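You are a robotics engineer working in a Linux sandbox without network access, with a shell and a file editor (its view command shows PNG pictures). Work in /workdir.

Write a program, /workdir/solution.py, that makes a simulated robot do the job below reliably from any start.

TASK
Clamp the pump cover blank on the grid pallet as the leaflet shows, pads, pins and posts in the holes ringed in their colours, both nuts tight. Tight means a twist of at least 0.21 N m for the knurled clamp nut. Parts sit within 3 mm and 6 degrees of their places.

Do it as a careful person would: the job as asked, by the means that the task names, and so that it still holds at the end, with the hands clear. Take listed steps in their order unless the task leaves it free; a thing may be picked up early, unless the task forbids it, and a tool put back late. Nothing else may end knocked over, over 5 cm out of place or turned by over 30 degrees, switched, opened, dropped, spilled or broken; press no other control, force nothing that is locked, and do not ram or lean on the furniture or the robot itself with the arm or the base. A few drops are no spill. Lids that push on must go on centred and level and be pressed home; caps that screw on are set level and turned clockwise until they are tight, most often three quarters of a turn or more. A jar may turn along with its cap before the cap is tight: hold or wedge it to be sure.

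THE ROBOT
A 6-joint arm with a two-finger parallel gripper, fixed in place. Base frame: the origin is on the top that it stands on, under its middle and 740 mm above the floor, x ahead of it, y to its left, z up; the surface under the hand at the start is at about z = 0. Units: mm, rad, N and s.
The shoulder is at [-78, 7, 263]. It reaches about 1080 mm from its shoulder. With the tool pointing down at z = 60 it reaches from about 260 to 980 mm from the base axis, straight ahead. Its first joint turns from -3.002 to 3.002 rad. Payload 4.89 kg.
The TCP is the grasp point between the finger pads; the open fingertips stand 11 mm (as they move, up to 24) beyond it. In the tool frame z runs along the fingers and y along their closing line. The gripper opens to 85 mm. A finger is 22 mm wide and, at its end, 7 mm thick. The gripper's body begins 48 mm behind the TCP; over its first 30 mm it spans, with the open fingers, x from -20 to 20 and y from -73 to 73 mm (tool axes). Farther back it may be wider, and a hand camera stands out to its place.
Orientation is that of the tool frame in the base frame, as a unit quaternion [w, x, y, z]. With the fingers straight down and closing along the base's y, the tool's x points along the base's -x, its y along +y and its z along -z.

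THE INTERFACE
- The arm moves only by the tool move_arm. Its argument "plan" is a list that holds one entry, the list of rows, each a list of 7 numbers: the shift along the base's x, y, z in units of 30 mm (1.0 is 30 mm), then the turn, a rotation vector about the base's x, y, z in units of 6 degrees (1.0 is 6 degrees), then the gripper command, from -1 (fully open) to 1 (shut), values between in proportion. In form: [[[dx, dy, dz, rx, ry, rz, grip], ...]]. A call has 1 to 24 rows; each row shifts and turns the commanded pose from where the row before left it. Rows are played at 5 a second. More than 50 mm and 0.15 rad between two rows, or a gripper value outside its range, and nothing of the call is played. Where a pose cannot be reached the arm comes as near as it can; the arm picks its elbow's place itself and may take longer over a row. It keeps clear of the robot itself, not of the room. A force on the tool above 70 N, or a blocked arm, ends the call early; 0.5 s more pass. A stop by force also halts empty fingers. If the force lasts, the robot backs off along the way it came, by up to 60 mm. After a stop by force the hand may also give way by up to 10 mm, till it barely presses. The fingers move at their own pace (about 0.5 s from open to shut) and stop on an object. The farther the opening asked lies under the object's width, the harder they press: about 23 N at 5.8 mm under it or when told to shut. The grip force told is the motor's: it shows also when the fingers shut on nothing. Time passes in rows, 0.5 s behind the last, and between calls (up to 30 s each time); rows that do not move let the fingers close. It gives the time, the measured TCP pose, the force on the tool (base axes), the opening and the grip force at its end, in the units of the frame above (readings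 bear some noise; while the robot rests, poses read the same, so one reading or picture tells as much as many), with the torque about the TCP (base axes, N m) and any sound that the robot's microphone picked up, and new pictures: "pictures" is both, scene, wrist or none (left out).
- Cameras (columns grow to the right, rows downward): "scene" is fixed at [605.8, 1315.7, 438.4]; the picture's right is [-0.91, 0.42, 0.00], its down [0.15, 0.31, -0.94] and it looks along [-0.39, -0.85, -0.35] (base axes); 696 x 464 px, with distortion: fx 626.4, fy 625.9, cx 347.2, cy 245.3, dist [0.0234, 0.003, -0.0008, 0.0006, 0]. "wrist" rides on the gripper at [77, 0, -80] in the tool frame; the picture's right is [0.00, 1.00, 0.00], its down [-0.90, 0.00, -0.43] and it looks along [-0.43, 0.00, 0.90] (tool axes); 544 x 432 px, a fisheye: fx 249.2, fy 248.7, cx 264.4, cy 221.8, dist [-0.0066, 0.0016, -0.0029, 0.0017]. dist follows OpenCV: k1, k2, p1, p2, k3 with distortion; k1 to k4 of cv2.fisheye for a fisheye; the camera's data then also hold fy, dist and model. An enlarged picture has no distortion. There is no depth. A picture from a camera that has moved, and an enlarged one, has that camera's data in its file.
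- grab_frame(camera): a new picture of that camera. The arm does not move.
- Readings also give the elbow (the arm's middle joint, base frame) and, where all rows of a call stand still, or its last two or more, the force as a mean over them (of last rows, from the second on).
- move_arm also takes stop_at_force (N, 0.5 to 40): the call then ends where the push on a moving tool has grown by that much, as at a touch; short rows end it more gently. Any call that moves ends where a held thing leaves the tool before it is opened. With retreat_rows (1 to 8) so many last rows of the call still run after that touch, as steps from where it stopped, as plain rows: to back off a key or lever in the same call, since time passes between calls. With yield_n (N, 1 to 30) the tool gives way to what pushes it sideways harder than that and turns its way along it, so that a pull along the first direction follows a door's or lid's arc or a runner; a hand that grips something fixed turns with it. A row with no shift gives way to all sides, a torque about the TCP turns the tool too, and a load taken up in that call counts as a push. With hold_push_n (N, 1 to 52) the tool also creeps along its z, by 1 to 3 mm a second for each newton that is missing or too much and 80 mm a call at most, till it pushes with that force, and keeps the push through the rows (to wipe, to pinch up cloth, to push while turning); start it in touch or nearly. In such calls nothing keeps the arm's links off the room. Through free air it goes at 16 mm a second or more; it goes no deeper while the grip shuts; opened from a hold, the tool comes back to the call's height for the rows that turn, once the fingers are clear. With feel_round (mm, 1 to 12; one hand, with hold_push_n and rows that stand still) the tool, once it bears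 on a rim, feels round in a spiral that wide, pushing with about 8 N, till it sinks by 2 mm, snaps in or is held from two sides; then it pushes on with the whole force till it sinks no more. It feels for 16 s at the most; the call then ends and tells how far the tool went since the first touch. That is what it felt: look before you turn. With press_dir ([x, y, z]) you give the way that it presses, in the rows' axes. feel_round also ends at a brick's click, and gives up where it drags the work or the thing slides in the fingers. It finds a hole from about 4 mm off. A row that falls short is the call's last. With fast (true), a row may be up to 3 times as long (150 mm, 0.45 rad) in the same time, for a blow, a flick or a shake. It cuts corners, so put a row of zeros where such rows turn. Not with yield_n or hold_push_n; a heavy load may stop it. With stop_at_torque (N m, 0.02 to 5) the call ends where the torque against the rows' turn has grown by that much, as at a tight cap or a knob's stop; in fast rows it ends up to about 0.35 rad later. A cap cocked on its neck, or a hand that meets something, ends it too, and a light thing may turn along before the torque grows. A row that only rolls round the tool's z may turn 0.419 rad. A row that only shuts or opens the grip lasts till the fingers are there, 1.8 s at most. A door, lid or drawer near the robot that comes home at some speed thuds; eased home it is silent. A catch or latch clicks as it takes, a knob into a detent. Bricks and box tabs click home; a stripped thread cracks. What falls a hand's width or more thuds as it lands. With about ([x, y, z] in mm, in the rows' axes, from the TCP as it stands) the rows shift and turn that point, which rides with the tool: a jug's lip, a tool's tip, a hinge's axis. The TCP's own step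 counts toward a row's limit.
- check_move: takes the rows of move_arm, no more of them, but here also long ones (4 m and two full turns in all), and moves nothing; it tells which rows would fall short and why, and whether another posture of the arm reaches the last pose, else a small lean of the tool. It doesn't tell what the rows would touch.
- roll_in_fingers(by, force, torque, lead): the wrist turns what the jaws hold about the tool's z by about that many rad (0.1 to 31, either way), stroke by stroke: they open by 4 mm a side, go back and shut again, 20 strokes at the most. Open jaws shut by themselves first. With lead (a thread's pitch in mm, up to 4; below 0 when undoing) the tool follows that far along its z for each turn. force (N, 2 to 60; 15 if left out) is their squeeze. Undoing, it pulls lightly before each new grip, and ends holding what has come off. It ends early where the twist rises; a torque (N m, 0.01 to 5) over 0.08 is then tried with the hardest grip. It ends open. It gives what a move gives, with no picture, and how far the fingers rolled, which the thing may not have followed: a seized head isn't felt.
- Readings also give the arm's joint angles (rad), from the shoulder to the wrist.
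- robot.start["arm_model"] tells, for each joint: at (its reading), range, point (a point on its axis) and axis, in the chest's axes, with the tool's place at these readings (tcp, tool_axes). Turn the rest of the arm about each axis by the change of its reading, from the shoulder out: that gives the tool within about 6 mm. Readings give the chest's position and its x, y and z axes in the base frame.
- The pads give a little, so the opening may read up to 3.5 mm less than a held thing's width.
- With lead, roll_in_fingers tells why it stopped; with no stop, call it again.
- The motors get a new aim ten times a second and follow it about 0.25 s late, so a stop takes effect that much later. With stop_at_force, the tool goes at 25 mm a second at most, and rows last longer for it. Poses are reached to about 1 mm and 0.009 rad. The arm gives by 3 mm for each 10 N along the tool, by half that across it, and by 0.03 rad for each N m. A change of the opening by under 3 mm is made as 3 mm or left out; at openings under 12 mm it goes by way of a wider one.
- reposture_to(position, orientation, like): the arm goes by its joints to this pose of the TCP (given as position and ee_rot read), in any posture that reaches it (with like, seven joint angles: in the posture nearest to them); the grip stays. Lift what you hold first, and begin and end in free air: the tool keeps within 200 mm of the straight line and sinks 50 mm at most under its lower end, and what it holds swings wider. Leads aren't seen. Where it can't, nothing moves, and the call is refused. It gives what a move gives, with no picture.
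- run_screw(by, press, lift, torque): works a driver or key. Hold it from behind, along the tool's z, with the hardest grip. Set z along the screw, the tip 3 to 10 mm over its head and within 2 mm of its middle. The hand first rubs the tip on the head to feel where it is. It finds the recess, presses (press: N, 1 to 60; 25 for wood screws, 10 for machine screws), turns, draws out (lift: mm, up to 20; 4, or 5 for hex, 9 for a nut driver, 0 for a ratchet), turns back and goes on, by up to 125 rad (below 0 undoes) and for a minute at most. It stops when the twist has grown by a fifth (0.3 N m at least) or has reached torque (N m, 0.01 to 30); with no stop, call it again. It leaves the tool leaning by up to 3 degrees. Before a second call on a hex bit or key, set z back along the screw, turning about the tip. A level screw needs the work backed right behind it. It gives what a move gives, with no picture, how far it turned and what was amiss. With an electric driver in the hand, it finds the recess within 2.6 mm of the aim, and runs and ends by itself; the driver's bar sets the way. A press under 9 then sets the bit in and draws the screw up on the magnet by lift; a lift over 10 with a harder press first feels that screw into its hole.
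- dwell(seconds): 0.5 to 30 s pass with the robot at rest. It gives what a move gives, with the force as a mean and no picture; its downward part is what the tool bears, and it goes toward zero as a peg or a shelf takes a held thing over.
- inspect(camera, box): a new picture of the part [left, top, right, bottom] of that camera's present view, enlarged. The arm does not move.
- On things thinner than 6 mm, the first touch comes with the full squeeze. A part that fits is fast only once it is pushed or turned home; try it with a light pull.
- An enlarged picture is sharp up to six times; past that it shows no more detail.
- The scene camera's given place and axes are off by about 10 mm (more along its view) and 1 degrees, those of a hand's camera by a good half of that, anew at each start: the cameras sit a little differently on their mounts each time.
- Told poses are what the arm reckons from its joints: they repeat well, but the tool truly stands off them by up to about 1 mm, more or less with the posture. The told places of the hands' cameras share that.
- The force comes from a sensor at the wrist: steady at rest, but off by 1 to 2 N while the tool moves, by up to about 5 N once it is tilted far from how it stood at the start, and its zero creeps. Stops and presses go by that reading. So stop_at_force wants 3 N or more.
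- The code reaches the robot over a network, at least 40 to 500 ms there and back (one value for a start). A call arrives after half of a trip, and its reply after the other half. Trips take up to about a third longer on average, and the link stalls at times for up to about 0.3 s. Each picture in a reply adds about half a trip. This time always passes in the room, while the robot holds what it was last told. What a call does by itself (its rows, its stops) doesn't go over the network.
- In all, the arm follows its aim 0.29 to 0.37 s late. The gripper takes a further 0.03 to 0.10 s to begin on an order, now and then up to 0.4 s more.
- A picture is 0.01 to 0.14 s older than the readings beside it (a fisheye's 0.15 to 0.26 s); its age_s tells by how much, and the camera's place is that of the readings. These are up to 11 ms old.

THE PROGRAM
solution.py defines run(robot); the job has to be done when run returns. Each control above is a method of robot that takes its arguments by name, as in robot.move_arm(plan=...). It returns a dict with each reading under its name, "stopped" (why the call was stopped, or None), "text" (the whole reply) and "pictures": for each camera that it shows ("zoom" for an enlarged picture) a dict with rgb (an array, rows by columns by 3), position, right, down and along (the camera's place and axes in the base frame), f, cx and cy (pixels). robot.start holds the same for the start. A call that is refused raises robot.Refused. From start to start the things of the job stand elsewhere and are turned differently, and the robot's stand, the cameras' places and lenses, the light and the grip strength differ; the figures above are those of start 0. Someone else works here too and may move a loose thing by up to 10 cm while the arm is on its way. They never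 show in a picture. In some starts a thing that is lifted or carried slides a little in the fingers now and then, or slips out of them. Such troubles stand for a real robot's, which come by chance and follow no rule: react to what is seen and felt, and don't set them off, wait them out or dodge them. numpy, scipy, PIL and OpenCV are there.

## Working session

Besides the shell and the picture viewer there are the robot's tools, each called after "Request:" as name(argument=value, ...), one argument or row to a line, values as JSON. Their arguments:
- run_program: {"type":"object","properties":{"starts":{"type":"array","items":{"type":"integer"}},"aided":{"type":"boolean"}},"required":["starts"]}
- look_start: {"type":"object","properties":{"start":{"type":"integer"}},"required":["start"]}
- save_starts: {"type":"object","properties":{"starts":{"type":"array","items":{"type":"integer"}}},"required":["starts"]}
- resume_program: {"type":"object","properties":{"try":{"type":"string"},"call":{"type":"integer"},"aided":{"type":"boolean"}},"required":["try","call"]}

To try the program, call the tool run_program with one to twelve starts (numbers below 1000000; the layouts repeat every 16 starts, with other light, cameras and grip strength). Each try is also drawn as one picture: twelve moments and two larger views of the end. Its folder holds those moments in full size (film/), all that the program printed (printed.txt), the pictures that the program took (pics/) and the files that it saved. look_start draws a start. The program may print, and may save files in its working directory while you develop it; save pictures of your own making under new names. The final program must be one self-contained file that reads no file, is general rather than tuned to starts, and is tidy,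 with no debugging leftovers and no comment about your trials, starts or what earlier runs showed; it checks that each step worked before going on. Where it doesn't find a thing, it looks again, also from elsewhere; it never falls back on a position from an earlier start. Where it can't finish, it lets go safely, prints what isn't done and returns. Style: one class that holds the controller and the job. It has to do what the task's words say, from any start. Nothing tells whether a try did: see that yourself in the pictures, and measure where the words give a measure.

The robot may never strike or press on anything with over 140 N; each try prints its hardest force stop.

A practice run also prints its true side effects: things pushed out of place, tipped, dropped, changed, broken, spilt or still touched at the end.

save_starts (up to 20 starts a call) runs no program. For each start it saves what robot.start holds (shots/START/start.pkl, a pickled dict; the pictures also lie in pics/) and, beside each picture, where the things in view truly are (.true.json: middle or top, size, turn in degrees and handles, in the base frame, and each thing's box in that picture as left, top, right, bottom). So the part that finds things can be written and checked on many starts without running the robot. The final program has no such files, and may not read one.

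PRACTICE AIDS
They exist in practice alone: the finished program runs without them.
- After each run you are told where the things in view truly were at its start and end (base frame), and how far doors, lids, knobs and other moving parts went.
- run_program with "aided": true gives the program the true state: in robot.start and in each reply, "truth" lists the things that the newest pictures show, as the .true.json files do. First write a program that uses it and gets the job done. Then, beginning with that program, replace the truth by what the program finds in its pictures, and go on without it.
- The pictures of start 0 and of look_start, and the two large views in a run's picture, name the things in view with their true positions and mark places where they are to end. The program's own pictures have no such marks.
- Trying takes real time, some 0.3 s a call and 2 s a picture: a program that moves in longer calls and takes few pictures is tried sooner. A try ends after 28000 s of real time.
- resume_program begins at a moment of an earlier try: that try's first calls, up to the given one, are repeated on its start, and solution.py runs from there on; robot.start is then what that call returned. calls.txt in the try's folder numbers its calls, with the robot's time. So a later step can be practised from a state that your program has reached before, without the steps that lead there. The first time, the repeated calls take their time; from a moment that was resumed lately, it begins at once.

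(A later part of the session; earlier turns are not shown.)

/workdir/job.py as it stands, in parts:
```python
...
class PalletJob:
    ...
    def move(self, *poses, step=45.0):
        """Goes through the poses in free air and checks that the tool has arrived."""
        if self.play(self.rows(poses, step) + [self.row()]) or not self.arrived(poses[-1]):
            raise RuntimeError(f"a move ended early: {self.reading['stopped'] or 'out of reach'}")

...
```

Request:
run_program(
  starts=[18,19,22,23,29,28,17,27],
  aided=true,
)

```text
start 18: the program ran to its end; ended at 1989 s after 782 calls; force stops 0; side effects: none; picture: runs/025_start18/film.png
truly, at the start (base frame, mm): rest pad middle [460.0, -61.0, 16.0], turned -27.0 degrees; rest pad middle [725.0, -31.0, 16.0], turned 10.0 degrees; rest pad middle [654.0, -299.0, 16.0], turned -55.0 degrees; locating pin middle [514.0, -268.0, 24.0], turned 97.0 degrees; locating pin middle [598.0, -258.0, 24.0], turned -98.0 degrees; heel post middle [757.0, -273.0, 9.0], turned -13.0 degrees; heel post middle [806.0, -72.0, 26.0], turned 84.0 degrees; pump cover blank middle [270.0, -90.0, 17.0], turned -145.0 degrees; clamp arm middle [304.0, -316.0, 8.0], turned -159.0 degrees; thick washer middle [147.0, -437.0, 5.0], turned -24.0 degrees; clamp arm middle [166.0, -122.0, 8.0], turned -85.0 degrees; thick washer middle [294.0, -231.0, 5.0], turned -166.0 degrees; knurled clamp nut middle [552.0, -316.0, 7.0], turned -69.0 degrees; knurled clamp nut middle [195.0, -271.0, 7.0], turned 156.0 degrees; pallet leaflet middle [543.0, -476.0, 133.0], turned 178.0 degrees; grid pallet middle [500.0, -172.0, 42.0], turned 180.0 degrees
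truly, at the end (base frame, mm): rest pad middle [535.0, -140.0, 22.0], turned -27.0 degrees; rest pad middle [465.0, -174.0, 22.0], turned 69.0 degrees; locating pin middle [465.0, -140.0, 30.0], turned -66.0 degrees; heel post middle [395.0, -174.0, 32.0], turned 145.0 degrees; heel post middle [605.0, -175.0, 32.0], turned 84.0 degrees; pump cover blank middle [499.0, -175.0, 55.0], turned 180.0 degrees; clamp arm middle [576.0, -175.0, 58.0], turned 0.0 degrees; thick washer middle [430.0, -175.0, 71.0], turned 21.0 degrees; clamp arm middle [424.0, -174.0, 58.0], turned -180.0 degrees; thick washer middle [570.0, -175.0, 71.0], turned -144.0 degrees; knurled clamp nut middle [570.0, -175.0, 83.0], turned 137.0 degrees; knurled clamp nut middle [430.0, -175.0, 83.0], turned -119.0 degrees; grid pallet middle [500.0, -172.0, 42.0], turned 180.0 degrees; pallet leaflet middle [543.0, -476.0, 133.0], turned 178.0 degrees
Setback with the pad: a move ended early: out of reach.
Setback with the pin: a move ended early: out of reach.
Setback with the pin: the fingers did not get the pin.
Setback with the pin: the fingers did not get the pin.
Setback with the pin: the fingers did not get the pin.
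Setback with the pin: the pin is no longer where it was.
Setback with the blank: a move ended early: out of reach.
Setback with the post: a move ended early: out of reach.
Setback with the arm: a move ended early: out of reach.
Setback with the arm: a move ended early: out of reach.
Setback with the washer: a move ended early: out of reach.
Setback with the washer: a move ended early: out of reach.
Setback with the nut: a move ended early: out of reach.
Setback with the nut: a move ended early: out of reach.
Setback with the nut: the nut lies otherwise than it seemed.
The blank is clamped and both nuts are tight.

start 19: the program ran to its end; ended at 1417 s after 618 calls; force stops 0; side effects: none; picture: runs/025_start19/film.png
truly, at the start (base frame, mm): rest pad middle [720.0, -79.0, 16.0], turned 41.0 degrees; rest pad middle [608.0, -340.0, 16.0], turned 40.0 degrees; rest pad middle [766.0, -128.0, 16.0], turned 3.0 degrees; locating pin middle [562.0, -320.0, 24.0], turned 89.0 degrees; locating pin middle [828.0, -148.0, 24.0], turned -34.0 degrees; heel post middle [907.0, -245.0, 26.0], turned -44.0 degrees; heel post middle [658.0, -354.0, 26.0], turned -173.0 degrees; pump cover blank middle [235.0, -236.0, 17.0], turned -155.0 degrees; clamp arm middle [168.0, -485.0, 8.0], turned -129.0 degrees; thick washer middle [522.0, -359.0, 5.0], turned -141.0 degrees; clamp arm middle [108.0, -244.0, 8.0], turned -54.0 degrees; thick washer middle [431.0, -126.0, 5.0], turned 103.0 degrees; knurled clamp nut middle [329.0, -255.0, 7.0], turned -98.0 degrees; knurled clamp nut middle [377.0, -91.0, 7.0], turned -16.0 degrees; pallet leaflet middle [502.0, -529.0, 133.0], turned -173.0 degrees
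truly, at the end (base frame, mm): rest pad middle [533.0, -262.0, 22.0], turned 11.0 degrees; rest pad middle [533.0, -192.0, 22.0], turned 71.0 degrees; locating pin middle [497.0, -261.0, 30.0], turned 147.0 degrees; locating pin middle [463.0, -191.0, 30.0], turned 11.0 degrees; heel post middle [393.0, -226.0, 32.0], turned -119.0 degrees; heel post middle [603.0, -227.0, 32.0], turned -93.0 degrees; pump cover blank middle [497.0, -227.0, 55.0], turned 179.0 degrees; clamp arm middle [422.0, -226.0, 58.0], turned -179.0 degrees; thick washer middle [562.0, -241.0, 23.0], turned -125.0 degrees; clamp arm middle [574.0, -227.0, 58.0], turned 0.0 degrees; thick washer middle [431.0, -126.0, 5.0], turned 103.0 degrees; knurled clamp nut middle [329.0, -255.0, 7.0], turned -98.0 degrees; knurled clamp nut middle [377.0, -91.0, 7.0], turned -16.0 degrees; grid pallet middle [498.0, -223.0, 42.0], turned 180.0 degrees; pin holder middle [760.0, -250.0, 9.0], turned 180.0 degrees; pallet leaflet middle [502.0, -529.0, 133.0], turned -173.0 degrees
Setback with the pad: a move ended early: out of reach.
Setback with the pin: a move ended early: out of reach.
Setback with the blank: a move ended early: out of reach.
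Setback with the post: a move ended early: out of reach.
Setback with the arm: a move ended early: out of reach.
Setback with the arm: a move ended early: out of reach.
Setback with the arm: the fingers did not get the arm.
Setback with the washer: a move ended early: out of reach.
Setback with the washer: the washer had to be dragged clear.
Setback with the washer: the washer had to be dragged clear.
Setback with the washer: the washer had to be dragged clear.
Setback with the washer: the washer had to be dragged clear.
Setback with the washer: a move ended early: out of reach.
Setback with the washer: no free way leads there.
Setback with the washer: no free way leads there.
Setback with the washer: no free way leads there.
Setback with the washer: the washer had to be dragged clear.
Stopped: the washer could not be mounted. Not done: washer, washer, nut, nut, the last tightening of the nuts.

start 22: the program ran to its end; ended at 1939 s after 710 calls; force stops 0; side effects: none; picture: runs/025_start22/film.png
truly, at the start (base frame, mm): rest pad middle [604.0, -211.0, 16.0], turned -73.0 degrees; rest pad middle [723.0, -363.0, 16.0], turned -41.0 degrees; rest pad middle [740.0, 32.0, 16.0], turned -14.0 degrees; locating pin middle [764.0, -278.0, 24.0], turned 108.0 degrees; locating pin middle [863.0, -75.0, 24.0], turned -77.0 degrees; heel post middle [717.0, -265.0, 26.0], turned 156.0 degrees; heel post middle [561.0, -275.0, 26.0], turned 112.0 degrees; pump cover blank middle [234.0, -136.0, 17.0], turned 153.0 degrees; clamp arm middle [382.0, -257.0, 8.0], turned -39.0 degrees; thick washer middle [418.0, -30.0, 5.0], turned -120.0 degrees; clamp arm middle [93.0, -290.0, 8.0], turned 11.0 degrees; thick washer middle [315.0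, -255.0, 5.0], turned -22.0 degrees; knurled clamp nut middle [524.0, -222.0, 7.0], turned -119.0 degrees; knurled clamp nut middle [459.0, -257.0, 7.0], turned -97.0 degrees; pallet leaflet middle [443.0, -418.0, 133.0], turned 177.0 degrees
truly, at the end (base frame, mm): rest pad middle [535.0, -89.0, 22.0], turned -68.0 degrees; rest pad middle [465.0, -124.0, 22.0], turned -116.0 degrees; rest pad middle [535.0, -159.0, 22.0], turned -44.0 degrees; locating pin middle [465.0, -89.0, 30.0], turned -51.0 degrees; heel post middle [395.0, -124.0, 32.0], turned 140.0 degrees; heel post middle [605.0, -125.0, 32.0], turned 78.0 degrees; pump cover blank middle [500.0, -124.0, 55.0], turned 180.0 degrees; clamp arm middle [424.0, -124.0, 58.0], turned -179.0 degrees; thick washer middle [569.0, -125.0, 71.0], turned -115.0 degrees; clamp arm middle [576.0, -125.0, 58.0], turned -1.0 degrees; thick washer middle [430.0, -123.0, 71.0], turned 8.0 degrees; knurled clamp nut middle [430.0, -124.0, 83.0], turned -154.0 degrees; knurled clamp nut middle [570.0, -124.0, 83.0], turned 104.0 degrees; grid pallet middle [500.0, -121.0, 42.0], turned 180.0 degrees; pallet leaflet middle [443.0, -418.0, 133.0], turned 177.0 degrees; pin holder middle [760.0, -150.0, 9.0], turned 180.0 degrees
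Setback with the pad: a move ended early: out of reach.
Setback with the pin: a move ended early: out of reach.
Setback with the pin: the fingers did not get the pin.
Setback with the blank: a move ended early: out of reach.
Setback with the post: a move ended early: out of reach.
Setback with the arm: a move ended early: out of reach.
Setback with the arm: a move ended early: out of reach.
Setback with the washer: a move ended early: out of reach.
Setback with the washer: a move ended early: out of reach.
Setback with the nut: a move ended early: out of reach.
Setback with the nut: a move ended early: out of reach.
The blank is clamped and both nuts are tight.

start 23: the program ran to its end; ended at 1988 s after 797 calls; force stops 0; side effects: none; picture: runs/025_start23/film.png
truly, at the start (base frame, mm): rest pad middle [737.0, -157.0, 16.0], turned -45.0 degrees; rest pad middle [600.0, -361.0, 16.0], turned -59.0 degrees; rest pad middle [693.0, -135.0, 16.0], turned -168.0 degrees; locating pin middle [486.0, -323.0, 24.0], turned 91.0 degrees; locating pin middle [587.0, -310.0, 24.0], turned 115.0 degrees; heel post middle [795.0, -163.0, 26.0], turned 149.0 degrees; heel post middle [645.0, -179.0, 26.0], turned 21.0 degrees; pump cover blank middle [210.0, -141.0, 17.0], turned 164.0 degrees; clamp arm middle [76.0, -262.0, 8.0], turned -65.0 degrees; thick washer middle [464.0, -365.0, 5.0], turned 173.0 degrees; clamp arm middle [146.0, -458.0, 8.0], turned 102.0 degrees; thick washer middle [307.0, -338.0, 5.0], turned 99.0 degrees; knurled clamp nut middle [256.0, -247.0, 7.0], turned 178.0 degrees; knurled clamp nut middle [195.0, -350.0, 7.0], turned -168.0 degrees
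truly, at the end (base frame, mm): rest pad middle [415.0, -224.0, 22.0], turned -136.0 degrees; rest pad middle [485.0, -190.0, 22.0], turned -22.0 degrees; locating pin middle [450.0, -259.0, 30.0], turned 99.0 degrees; locating pin middle [415.0, -189.0, 30.0], turned 145.0 degrees; heel post middle [555.0, -224.0, 32.0], turned 134.0 degrees; heel post middle [345.0, -224.0, 32.0], turned 88.0 degrees; pump cover blank middle [450.0, -224.0, 55.0], turned 180.0 degrees; clamp arm middle [374.0, -225.0, 58.0], turned 180.0 degrees; thick washer middle [520.0, -224.0, 71.0], turned -165.0 degrees; clamp arm middle [526.0, -225.0, 58.0], turned 0.0 degrees; thick washer middle [380.0, -224.0, 71.0], turned 124.0 degrees; knurled clamp nut middle [520.0, -224.0, 83.0], turned 26.0 degrees; knurled clamp nut middle [380.0, -224.0, 83.0], turned 169.0 degrees; grid pallet middle [450.0, -221.0, 42.0], turned 180.0 degrees; pallet leaflet middle [443.0, -556.0, 133.0], turned -176.0 degrees; pin holder middle [710.0, -250.0, 9.0], turned 180.0 degrees
Setback with the pad: a move ended early: out of reach.
Setback with the pin: a move ended early: out of reach.
Setback with the blank: a move ended early: out of reach.
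Setback with the blank: the blank is no longer where it was.
Setback with the post: a move ended early: out of reach.
Setback with the arm: a move ended early: out of reach.
Setback with the arm: a move ended early: out of reach.
Setback with the arm: the arm had to be dragged clear.
Setback with the arm: the arm had to be dragged clear.
Setback with the washer: a move ended early: out of reach.
Setback with the washer: a move ended early: out of reach.
Setback with the nut: a move ended early: out of reach.
Setback with the nut: a move ended early: out of reach.
The blank is clamped and both nuts are tight.

start 29: the program ran to its end; ended at 2277 s after 865 calls; force stops 0; side effects: none; picture: runs/025_start29/film.png
truly, at the start (base frame, mm): rest pad middle [584.0, -69.0, 16.0], turned 12.0 degrees; rest pad middle [832.0, -269.0, 16.0], turned 61.0 degrees; rest pad middle [661.0, -352.0, 16.0], turned 147.0 degrees; locating pin middle [454.0, -126.0, 24.0], turned 132.0 degrees; locating pin middle [403.0, -387.0, 24.0], turned -69.0 degrees; heel post middle [576.0, -359.0, 26.0], turned 113.0 degrees; heel post middle [754.0, -334.0, 26.0], turned -29.0 degrees; pump cover blank middle [196.0, -178.0, 17.0], turned -147.0 degrees; clamp arm middle [83.0, -263.0, 8.0], turned -124.0 degrees; thick washer middle [373.0, -338.0, 5.0], turned 7.0 degrees; clamp arm middle [-52.0, -277.0, 8.0], turned -177.0 degrees; thick washer middle [220.0, -427.0, 5.0], turned 177.0 degrees; knurled clamp nut middle [492.0, -390.0, 7.0], turned -31.0 degrees; knurled clamp nut middle [203.0, -293.0, 7.0], turned -21.0 degrees
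truly, at the end (base frame, mm): rest pad middle [435.0, -189.0, 22.0], turned 12.0 degrees; rest pad middle [365.0, -224.0, 22.0], turned -75.0 degrees; locating pin middle [365.0, -189.0, 30.0], turned 126.0 degrees; heel post middle [295.0, -224.0, 32.0], turned 85.0 degrees; heel post middle [505.0, -224.0, 32.0], turned -30.0 degrees; pump cover blank middle [400.0, -224.0, 55.0], turned 180.0 degrees; clamp arm middle [324.0, -224.0, 58.0], turned -180.0 degrees; thick washer middle [470.0, -224.0, 71.0], turned -63.0 degrees; clamp arm middle [476.0, -224.0, 58.0], turned 0.0 degrees; thick washer middle [330.0, -224.0, 71.0], turned -153.0 degrees; knurled clamp nut middle [330.0, -224.0, 83.0], turned 26.0 degrees; knurled clamp nut middle [470.0, -224.0, 83.0], turned -145.0 degrees; grid pallet middle [400.0, -221.0, 42.0], turned 180.0 degrees; pallet leaflet middle [467.0, -528.0, 133.0], turned -179.0 degrees; pin holder middle [660.0, -250.0, 9.0], turned 180.0 degrees
Setback with the pad: a move ended early: stopped in row 19: the held thing left the tool; the commanded pose is now the measured one.
Setback with the pad: the pad is no longer where it was.
Setback with the pin: a move ended early: out of reach.
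Setback with the blank: a move ended early: out of reach.
Setback with the post: a move ended early: out of reach.
Setback with the arm: a move ended early: out of reach.
Setback with the arm: a move ended early: out of reach.
Setback with the washer: a move ended early: out of reach.
Setback with the washer: a move ended early: stopped in row 3: the held thing left the tool; the commanded pose is now the measured one.
Setback with the washer: the washer had to be dragged clear.
Setback with the washer: the washer had to be dragged clear.
Setback with the washer: the washer had to be dragged clear.
Setback with the washer: a move ended early: out of reach.
Setback with the nut: a move ended early: out of reach.
Setback with the nut: a move ended early: out of reach.
The blank is clamped and both nuts are tight.

start 28: the program ran to its end; ended at 1838 s after 726 calls; force stops 0; side effects: none; picture: runs/025_start28/film.png
truly, at the start (base frame, mm): rest pad middle [486.0, -101.0, 16.0], turned -134.0 degrees; rest pad middle [532.0, -309.0, 16.0], turned 58.0 degrees; rest pad middle [710.0, -367.0, 16.0], turned 18.0 degrees; locating pin middle [568.0, -380.0, 24.0], turned -115.0 degrees; locating pin middle [613.0, -118.0, 24.0], turned 163.0 degrees; heel post middle [549.0, -228.0, 13.0], turned -42.0 degrees; heel post middle [665.0, -384.0, 26.0], turned 13.0 degrees; pump cover blank middle [195.0, -220.0, 17.0], turned -169.0 degrees; clamp arm middle [101.0, -401.0, 8.0], turned 178.0 degrees; thick washer middle [321.0, -354.0, 5.0], turned 134.0 degrees; clamp arm middle [75.0, -239.0, 8.0], turned 167.0 degrees; thick washer middle [470.0, -354.0, 5.0], turned -118.0 degrees; knurled clamp nut middle [228.0, -380.0, 7.0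], turned 169.0 degrees; knurled clamp nut middle [390.0, -324.0, 7.0], turned 147.0 degrees; pallet leaflet middle [375.0, -520.0, 133.0], turned 180.0 degrees; grid pallet middle [400.0, -222.0, 42.0], turned 180.0 degrees
truly, at the end (base frame, mm): rest pad middle [435.0, -189.0, 22.0], turned -149.0 degrees; locating pin middle [365.0, -189.0, 30.0], turned -86.0 degrees; heel post middle [505.0, -225.0, 32.0], turned 66.0 degrees; heel post middle [295.0, -224.0, 32.0], turned -92.0 degrees; pump cover blank middle [400.0, -224.0, 55.0], turned -180.0 degrees; clamp arm middle [476.0, -224.0, 58.0], turned 0.0 degrees; thick washer middle [469.0, -225.0, 71.0], turned 166.0 degrees; clamp arm middle [323.0, -224.0, 58.0], turned -180.0 degrees; thick washer middle [330.0, -224.0, 71.0], turned -117.0 degrees; knurled clamp nut middle [330.0, -224.0, 83.0], turned 54.0 degrees; knurled clamp nut middle [470.0, -224.0, 83.0], turned -4.0 degrees; grid pallet middle [400.0, -221.0, 42.0], turned 180.0 degrees; pallet leaflet middle [375.0, -520.0, 133.0], turned 180.0 degrees; pin holder middle [660.0, -250.0, 9.0], turned 180.0 degrees
Setback with the pad: a move ended early: out of reach.
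Setback with the pin: a move ended early: out of reach.
Setback with the blank: a move ended early: out of reach.
Setback with the post: a move ended early: out of reach.
Setback with the arm: a move ended early: out of reach.
Setback with the arm: the arm lies otherwise than it seemed.
Setback with the arm: a move ended early: out of reach.
Setback with the washer: a move ended early: out of reach.
Setback with the washer: a move ended early: out of reach.
Setback with the nut: a move ended early: out of reach.
Setback with the nut: a move ended early: out of reach.
The blank is clamped and both nuts are tight.

start 17: the program ran to its end; ended at 1728 s after 718 calls; force stops 0; side effects: none; picture: runs/025_start17/film.png
truly, at the start (base frame, mm): rest pad middle [517.0, -271.0, 16.0], turned -83.0 degrees; rest pad middle [569.0, -23.0, 16.0], turned -171.0 degrees; rest pad middle [719.0, -331.0, 16.0], turned 64.0 degrees; locating pin middle [652.0, -276.0, 24.0], turned 10.0 degrees; locating pin middle [610.0, -282.0, 24.0], turned 120.0 degrees; heel post middle [612.0, -72.0, 26.0], turned -6.0 degrees; heel post middle [479.0, -20.0, 26.0], turned 4.0 degrees; pump cover blank middle [197.0, -204.0, 17.0], turned -177.0 degrees; clamp arm middle [139.0, -421.0, 8.0], turned 179.0 degrees; thick washer middle [252.0, -338.0, 5.0], turned -65.0 degrees; clamp arm middle [74.0, -269.0, 8.0], turned 2.0 degrees; thick washer middle [274.0, -280.0, 5.0], turned -162.0 degrees; knurled clamp nut middle [441.0, -323.0, 7.0], turned -91.0 degrees; knurled clamp nut middle [347.0, -25.0, 7.0], turned 178.0 degrees; grid pallet middle [450.0, -172.0, 42.0], turned 180.0 degrees; pin holder middle [710.0, -200.0, 9.0], turned 180.0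 degrees
truly, at the end (base frame, mm): rest pad middle [485.0, -139.0, 22.0], turned 94.0 degrees; locating pin middle [416.0, -139.0, 30.0], turned 0.0 degrees; heel post middle [345.0, -174.0, 32.0], turned -74.0 degrees; heel post middle [555.0, -175.0, 32.0], turned -11.0 degrees; pump cover blank middle [450.0, -174.0, 55.0], turned 179.0 degrees; clamp arm middle [526.0, -175.0, 58.0], turned 0.0 degrees; thick washer middle [380.0, -174.0, 71.0], turned -28.0 degrees; clamp arm middle [373.0, -174.0, 58.0], turned 179.0 degrees; thick washer middle [519.0, -175.0, 71.0], turned -100.0 degrees; knurled clamp nut middle [520.0, -175.0, 83.0], turned 114.0 degrees; knurled clamp nut middle [380.0, -174.0, 83.0], turned 41.0 degrees; grid pallet middle [450.0, -171.0, 42.0], turned 180.0 degrees; pallet leaflet middle [481.0, -496.0, 133.0], turned 177.0 degrees; pin holder middle [710.0, -200.0, 9.0], turned 180.0 degrees
Setback with the pad: a move ended early: out of reach.
Setback with the pin: a move ended early: out of reach.
Setback with the blank: a move ended early: out of reach.
Setback with the post: a move ended early: out of reach.
Setback with the post: the post had to be dragged clear.
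Setback with the arm: a move ended early: out of reach.
Setback with the arm: a move ended early: out of reach.
Setback with the washer: a move ended early: out of reach.
Setback with the washer: a move ended early: out of reach.
Setback with the nut: a move ended early: out of reach.
Setback with the nut: a move ended early: out of reach.
Setback with the nut: the nut had to be dragged clear.
The blank is clamped and both nuts are tight.

start 27: the program ran to its end; ended at 3101 s after 1274 calls; force stops 0; side effects: none; picture: runs/025_start27/film.png
truly, at the start (base frame, mm): rest pad middle [886.0, -241.0, 16.0], turned -86.0 degrees; rest pad middle [578.0, 13.0, 16.0], turned 143.0 degrees; rest pad middle [729.0, -397.0, 16.0], turned -179.0 degrees; locating pin middle [781.0, -333.0, 24.0], turned 139.0 degrees; locating pin middle [636.0, -265.0, 24.0], turned -86.0 degrees; heel post middle [691.0, -37.0, 26.0], turned -142.0 degrees; heel post middle [286.0, -226.0, 26.0], turned 175.0 degrees; pump cover blank middle [232.0, -124.0, 17.0], turned -139.0 degrees; clamp arm middle [212.0, -280.0, 8.0], turned 88.0 degrees; thick washer middle [589.0, -292.0, 5.0], turned -131.0 degrees; clamp arm middle [81.0, -263.0, 8.0], turned -87.0 degrees; thick washer middle [449.0, -281.0, 5.0], turned 26.0 degrees; knurled clamp nut middle [198.0, -422.0, 7.0], turned 15.0 degrees; knurled clamp nut middle [133.0, -269.0, 7.0], turned -79.0 degrees; grid pallet middle [500.0, -172.0, 42.0], turned 180.0 degrees; pallet leaflet middle [473.0, -479.0, 133.0], turned 178.0 degrees
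truly, at the end (base frame, mm): rest pad middle [465.0, -175.0, 22.0], turned 156.0 degrees; rest pad middle [535.0, -210.0, 22.0], turned 108.0 degrees; rest pad middle [535.0, -140.0, 22.0], turned -179.0 degrees; locating pin middle [500.0, -210.0, 30.0], turned -23.0 degrees; locating pin middle [555.0, -236.0, 8.0], turned 101.0 degrees; heel post middle [691.0, -37.0, 26.0], turned -142.0 degrees; heel post middle [286.0, -226.0, 26.0], turned 175.0 degrees; pump cover blank middle [232.0, -124.0, 17.0], turned -139.0 degrees; clamp arm middle [212.0, -280.0, 8.0], turned 88.0 degrees; thick washer middle [589.0, -292.0, 5.0], turned -131.0 degrees; clamp arm middle [81.0, -263.0, 8.0], turned -87.0 degrees; thick washer middle [449.0, -281.0, 5.0], turned 26.0 degrees; knurled clamp nut middle [198.0, -422.0, 7.0], turned 15.0 degrees; knurled clamp nut middle [133.0, -269.0, 7.0], turned -79.0 degrees; grid pallet middle [500.0, -172.0, 42.0], turned -180.0 degrees; pallet leaflet middle [473.0, -479.0, 133.0], turned 178.0 degrees
Setback with the pad: a move ended early: out of reach.
Setback with the pad: a move ended early: stopped in row 9: the held thing left the tool; the commanded pose is now the measured one.
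Setback with the pin: a move ended early: out of reach.
Setback with the pin: a move ended early: stopped in row 24: the held thing left the tool; the commanded pose is now the measured one.
Setback with the pin: the fingers did not get the pin.
Setback with the pin: the fingers did not get the pin.
Setback with the pin: the fingers did not get the pin.
Setback with the pin: the fingers did not get the pin.
Cannot look at [  60. -135.]: no free way leads there.
Setback with the pin: the fingers did not get the pin.
Setback with the pin: the fingers did not get the pin.
Cannot look at [  60. -135.]: no free way leads there.
Setback with the pin: the fingers did not get the pin.
Setback with the pin: the pin had to be dragged clear.
Setback with the pin: the pin had to be dragged clear.
Setback with the pin: the fingers did not get the pin.
Stopped: the pin could not be mounted. Not done: pin, blank, post, post, arm, arm, washer, washer, nut, nut, the last tightening of the nuts.
```

```bash
cd /workdir; f(){ sed 's/  */ /g; s/RuntimeError//' | cut -c1-150; echo ---; }; for s in 18 22 27; do grep -B3 'did not get' runs/025_start$s/trace.txt | grep -v 'touch False\|^--\|!!' | f; done; grep -E 'DROP|add pin|drag' runs/025_start27/trace.txt | f
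```

```text
[ 223 485s 489r] again pin pic51 tilt 90 err [-0.59 -1.68 0.07] tilt 90
[ 226 493s 492r] shut w 0.0 lean 38.0 at [ 635.18 -251.65 33.28] griplean 54.0
[ 244 535s 547r] again pin pic56 tilt 90 err [-1.39 -1.08 0.06] tilt 90
[ 247 544s 550r] shut w 0.0 lean 38.0 at [ 619.7 -253.03 32.7 ] griplean 54.0
[ 265 581s 599r] again pin pic61 tilt 90 err [-0.88 0.01 -0.08] tilt 90
[ 268 590s 604r] shut w 9.6 lean 38.0 at [ 567.1 -256.93 32.77] griplean 126.0
---
[ 195 411s 399r] again pin pic43 tilt 90 err [ 1.56 -1.05 0.08] tilt 90
[ 198 419s 402r] shut w 0.0 lean 39.0 at [ 591.22 -214.19 33.41] griplean 54.0
---
[ 280 636s 628r] again pin pic61 tilt 90 err [-1.29 -1.35 0.07] tilt 90
[ 283 645s 633r] shut w 0.0 lean 39.0 at [ 577.86 -255.24 36.26] griplean 54.0
[ 301 688s 687r] again pin pic66 tilt 90 err [-0.46 -0.64 -0.04] tilt 90
[ 304 696s 691r] shut w 9.2 lean 38.0 at [ 534.71 -254.87 32.95] griplean 126.0
[ 322 731s 724r] again pin pic71 tilt 90 err [-0.16 -0.52 -0.04] tilt 90
[ 325 740s 728r] shut w 9.2 lean 38.0 at [ 535.51 -255.07 32.64] griplean 126.0
[ 406 930s 977r] again pin pic97 tilt 84 err [ 3.77 -2.07 4.75] tilt 90
[ 409 941s 983r] shut w 0.0 lean 41.0 at [ 576.3 -249.73 35.9 ] griplean 54.0
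[ 799 1929s 2051r] again pin pic224 tilt 90 err [-0.02 -0.23 -0.04] tilt 90
[ 802 1938s 2055r] shut w 9.6 lean 38.0 at [ 537.42 -254.17 32.35] griplean 126.0
[ 820 1974s 2089r] again pin pic229 tilt 90 err [-0.65 -0.24 -0.05] tilt 90
[ 823 1982s 2094r] shut w 9.2 lean 38.0 at [ 539.41 -254.17 33.04] griplean 126.0
[1209 2949s 2994r] again pin pic355 tilt 90 err [-0.77 -0.1 -0.04] tilt 90
[1212 2958s 2999r] shut w 0.0 lean 38.0 at [ 539.72 -253.97 35.44] griplean 126.0
[1268 3086s 3108r] again pin pic368 tilt 90 err [-0.31 -0.5 -0.05] tilt 90
[1271 3095s 3111r] shut w 9.2 lean 38.0 at [ 531.72 -255.38 32.86] griplean 126.0
---
[ 54 112s 146r] add pin [ 636.4 -265.92 23.74] tilt 0 m0.00 pic17 err [ 0.4 -0.92 -0.26] tilt 0
[ 66 144s 197r] add pin [ 781.34 -334.14 23.74] tilt 0 m0.00 pic21 err [ 0.34 -1.14 -0.26] tilt 0
[ 86 204s 249r] DROP pad [-35. -21. 73.] [([-386.0, 66.0, 16.0], 0), ([-36.0, -53.0, 34.0], 0), ([-229.0, 222.0, 16.0], 0)]
[ 219 495s 490r] DROP pin [-17. 75. 48.] [([-281.0, 158.0, 24.0], 0), ([-62.0, 77.0, 8.0], 90)]
[ 232 514s 517r] add pin [ 562.24 -252.74 7.94] tilt 90 m0.00 pic52 err [ 0.24 -0.74 -0.06] tilt 90
[ 256 573s 584r] add pin [ 534.93 -304.23 7.92] tilt 90 m0.00 pic57 err [-0.07 -0.23 -0.08] tilt 90
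[ 296 670s 679r] add pin [ 553.73 -240.03 7.94] tilt 90 m0.00 pic65 err [-0.27 -1.03 -0.06] tilt 90
[ 317 715s 711r] add pin [ 555.05 -239.81 7.93] tilt 90 m0.00 pic70 err [ 0.05 -0.81 -0.07] tilt 90
[ 401 914s 966r] add pin [ 557.91 -241.48 12.16] tilt 82 m0.60 pic96 err [ 0.91 -2.48 4.16] tilt 90
[ 793 1899s 2031r] add pin [ 556.99 -239.5 7.94] tilt 90 m0.00 pic223 err [-0.01 -0.5 -0.06] tilt 90
[ 815 1957s 2078r] add pin [ 558.22 -239.63 7.92] tilt 90 m0.00 pic228 err [-0.78 -0.63 -0.08] tilt 90
[1204 2927s 2981r] add pin [ 559.36 -239.38 7.94] tilt 90 m0.00 pic354 err [-0.64 -0.38 -0.06] tilt 90
[1225 2977s 3020r] add pin [ 561.39 -236.56 7.92] tilt 90 m0.00 pic359 err [-0.61 -0.56 -0.08] tilt 90
[1225 2977s 3021r] drag_clear pin
[1232 3003s 3037r] !! pick ('the pin had to be dragged clear')
[1244 3023s 3064r] add pin [ 557.9 -238.25 7.92] tilt 90 m0.00 pic363 err [-0.1 -0.25 -0.08] tilt 90
[1244 3023s 3064r] drag_clear pin
[1251 3049s 3078r] !! pick ('the pin had to be dragged clear')
[1263 3069s 3101r] add pin [ 552.57 -244.9 7.93] tilt 90 m0.00 pic367 err [-0.43 -0.9 -0.07] tilt 90
---
```

```bash
cd /workdir && ls && wc -l src/*.py
```

```text
__pycache__
bound.pkl
build.sh
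cal.pkl
cal1.py
cal5.pkl
cand.pkl
dev.py
dev_solution.py
devlib.py
drop_solution.py
e1.py
e2.py
ed.py
feat.pkl
job.py
job_v1.py
job_v2.py
kin.py
lay.png
layouts.pkl
m_scene0.png
m_scene1.png
m_wrist0.png
m_wrist1.png
meas.py
p1.py
p2.py
p3.py
p4.py
pics
prepall.py
probe_an.py
runs
shots
showlog.py
showrun.py
solution.py
src
src_v1
src_v2
start0
t.png
t2.png
t28.png
t3.py
t4.py
t46.png
t_as.py
t_aside.py
t_b.py
t_cal.py
t_cal2.py
t_cal3.py
t_cal4.py
t_cal5.py
t_cal6.py
t_cand.py
t_dbg.py
t_dim.py
t_err.py
t_ex.py
t_feat.py
t_feat2.py
t_feat3.py
t_grip.py
t_hold.py
t_lf.py
t_loc.py
t_low.py
t_nut.py
t_pa.py
t_plan.py
t_scan.py
t_slide.py
t_survey.py
t_v.py
tr.sh
tracer.py
vis0.py
   87 src/00_head.py
  179 src/10_geometry.py
  272 src/20_arm.py
  104 src/30_camera.py
  101 src/40_fit.py
  371 src/50_detect.py
  429 src/60_handle.py
  101 src/70_job.py
    3 src/99_tail.py
 1647 total
```

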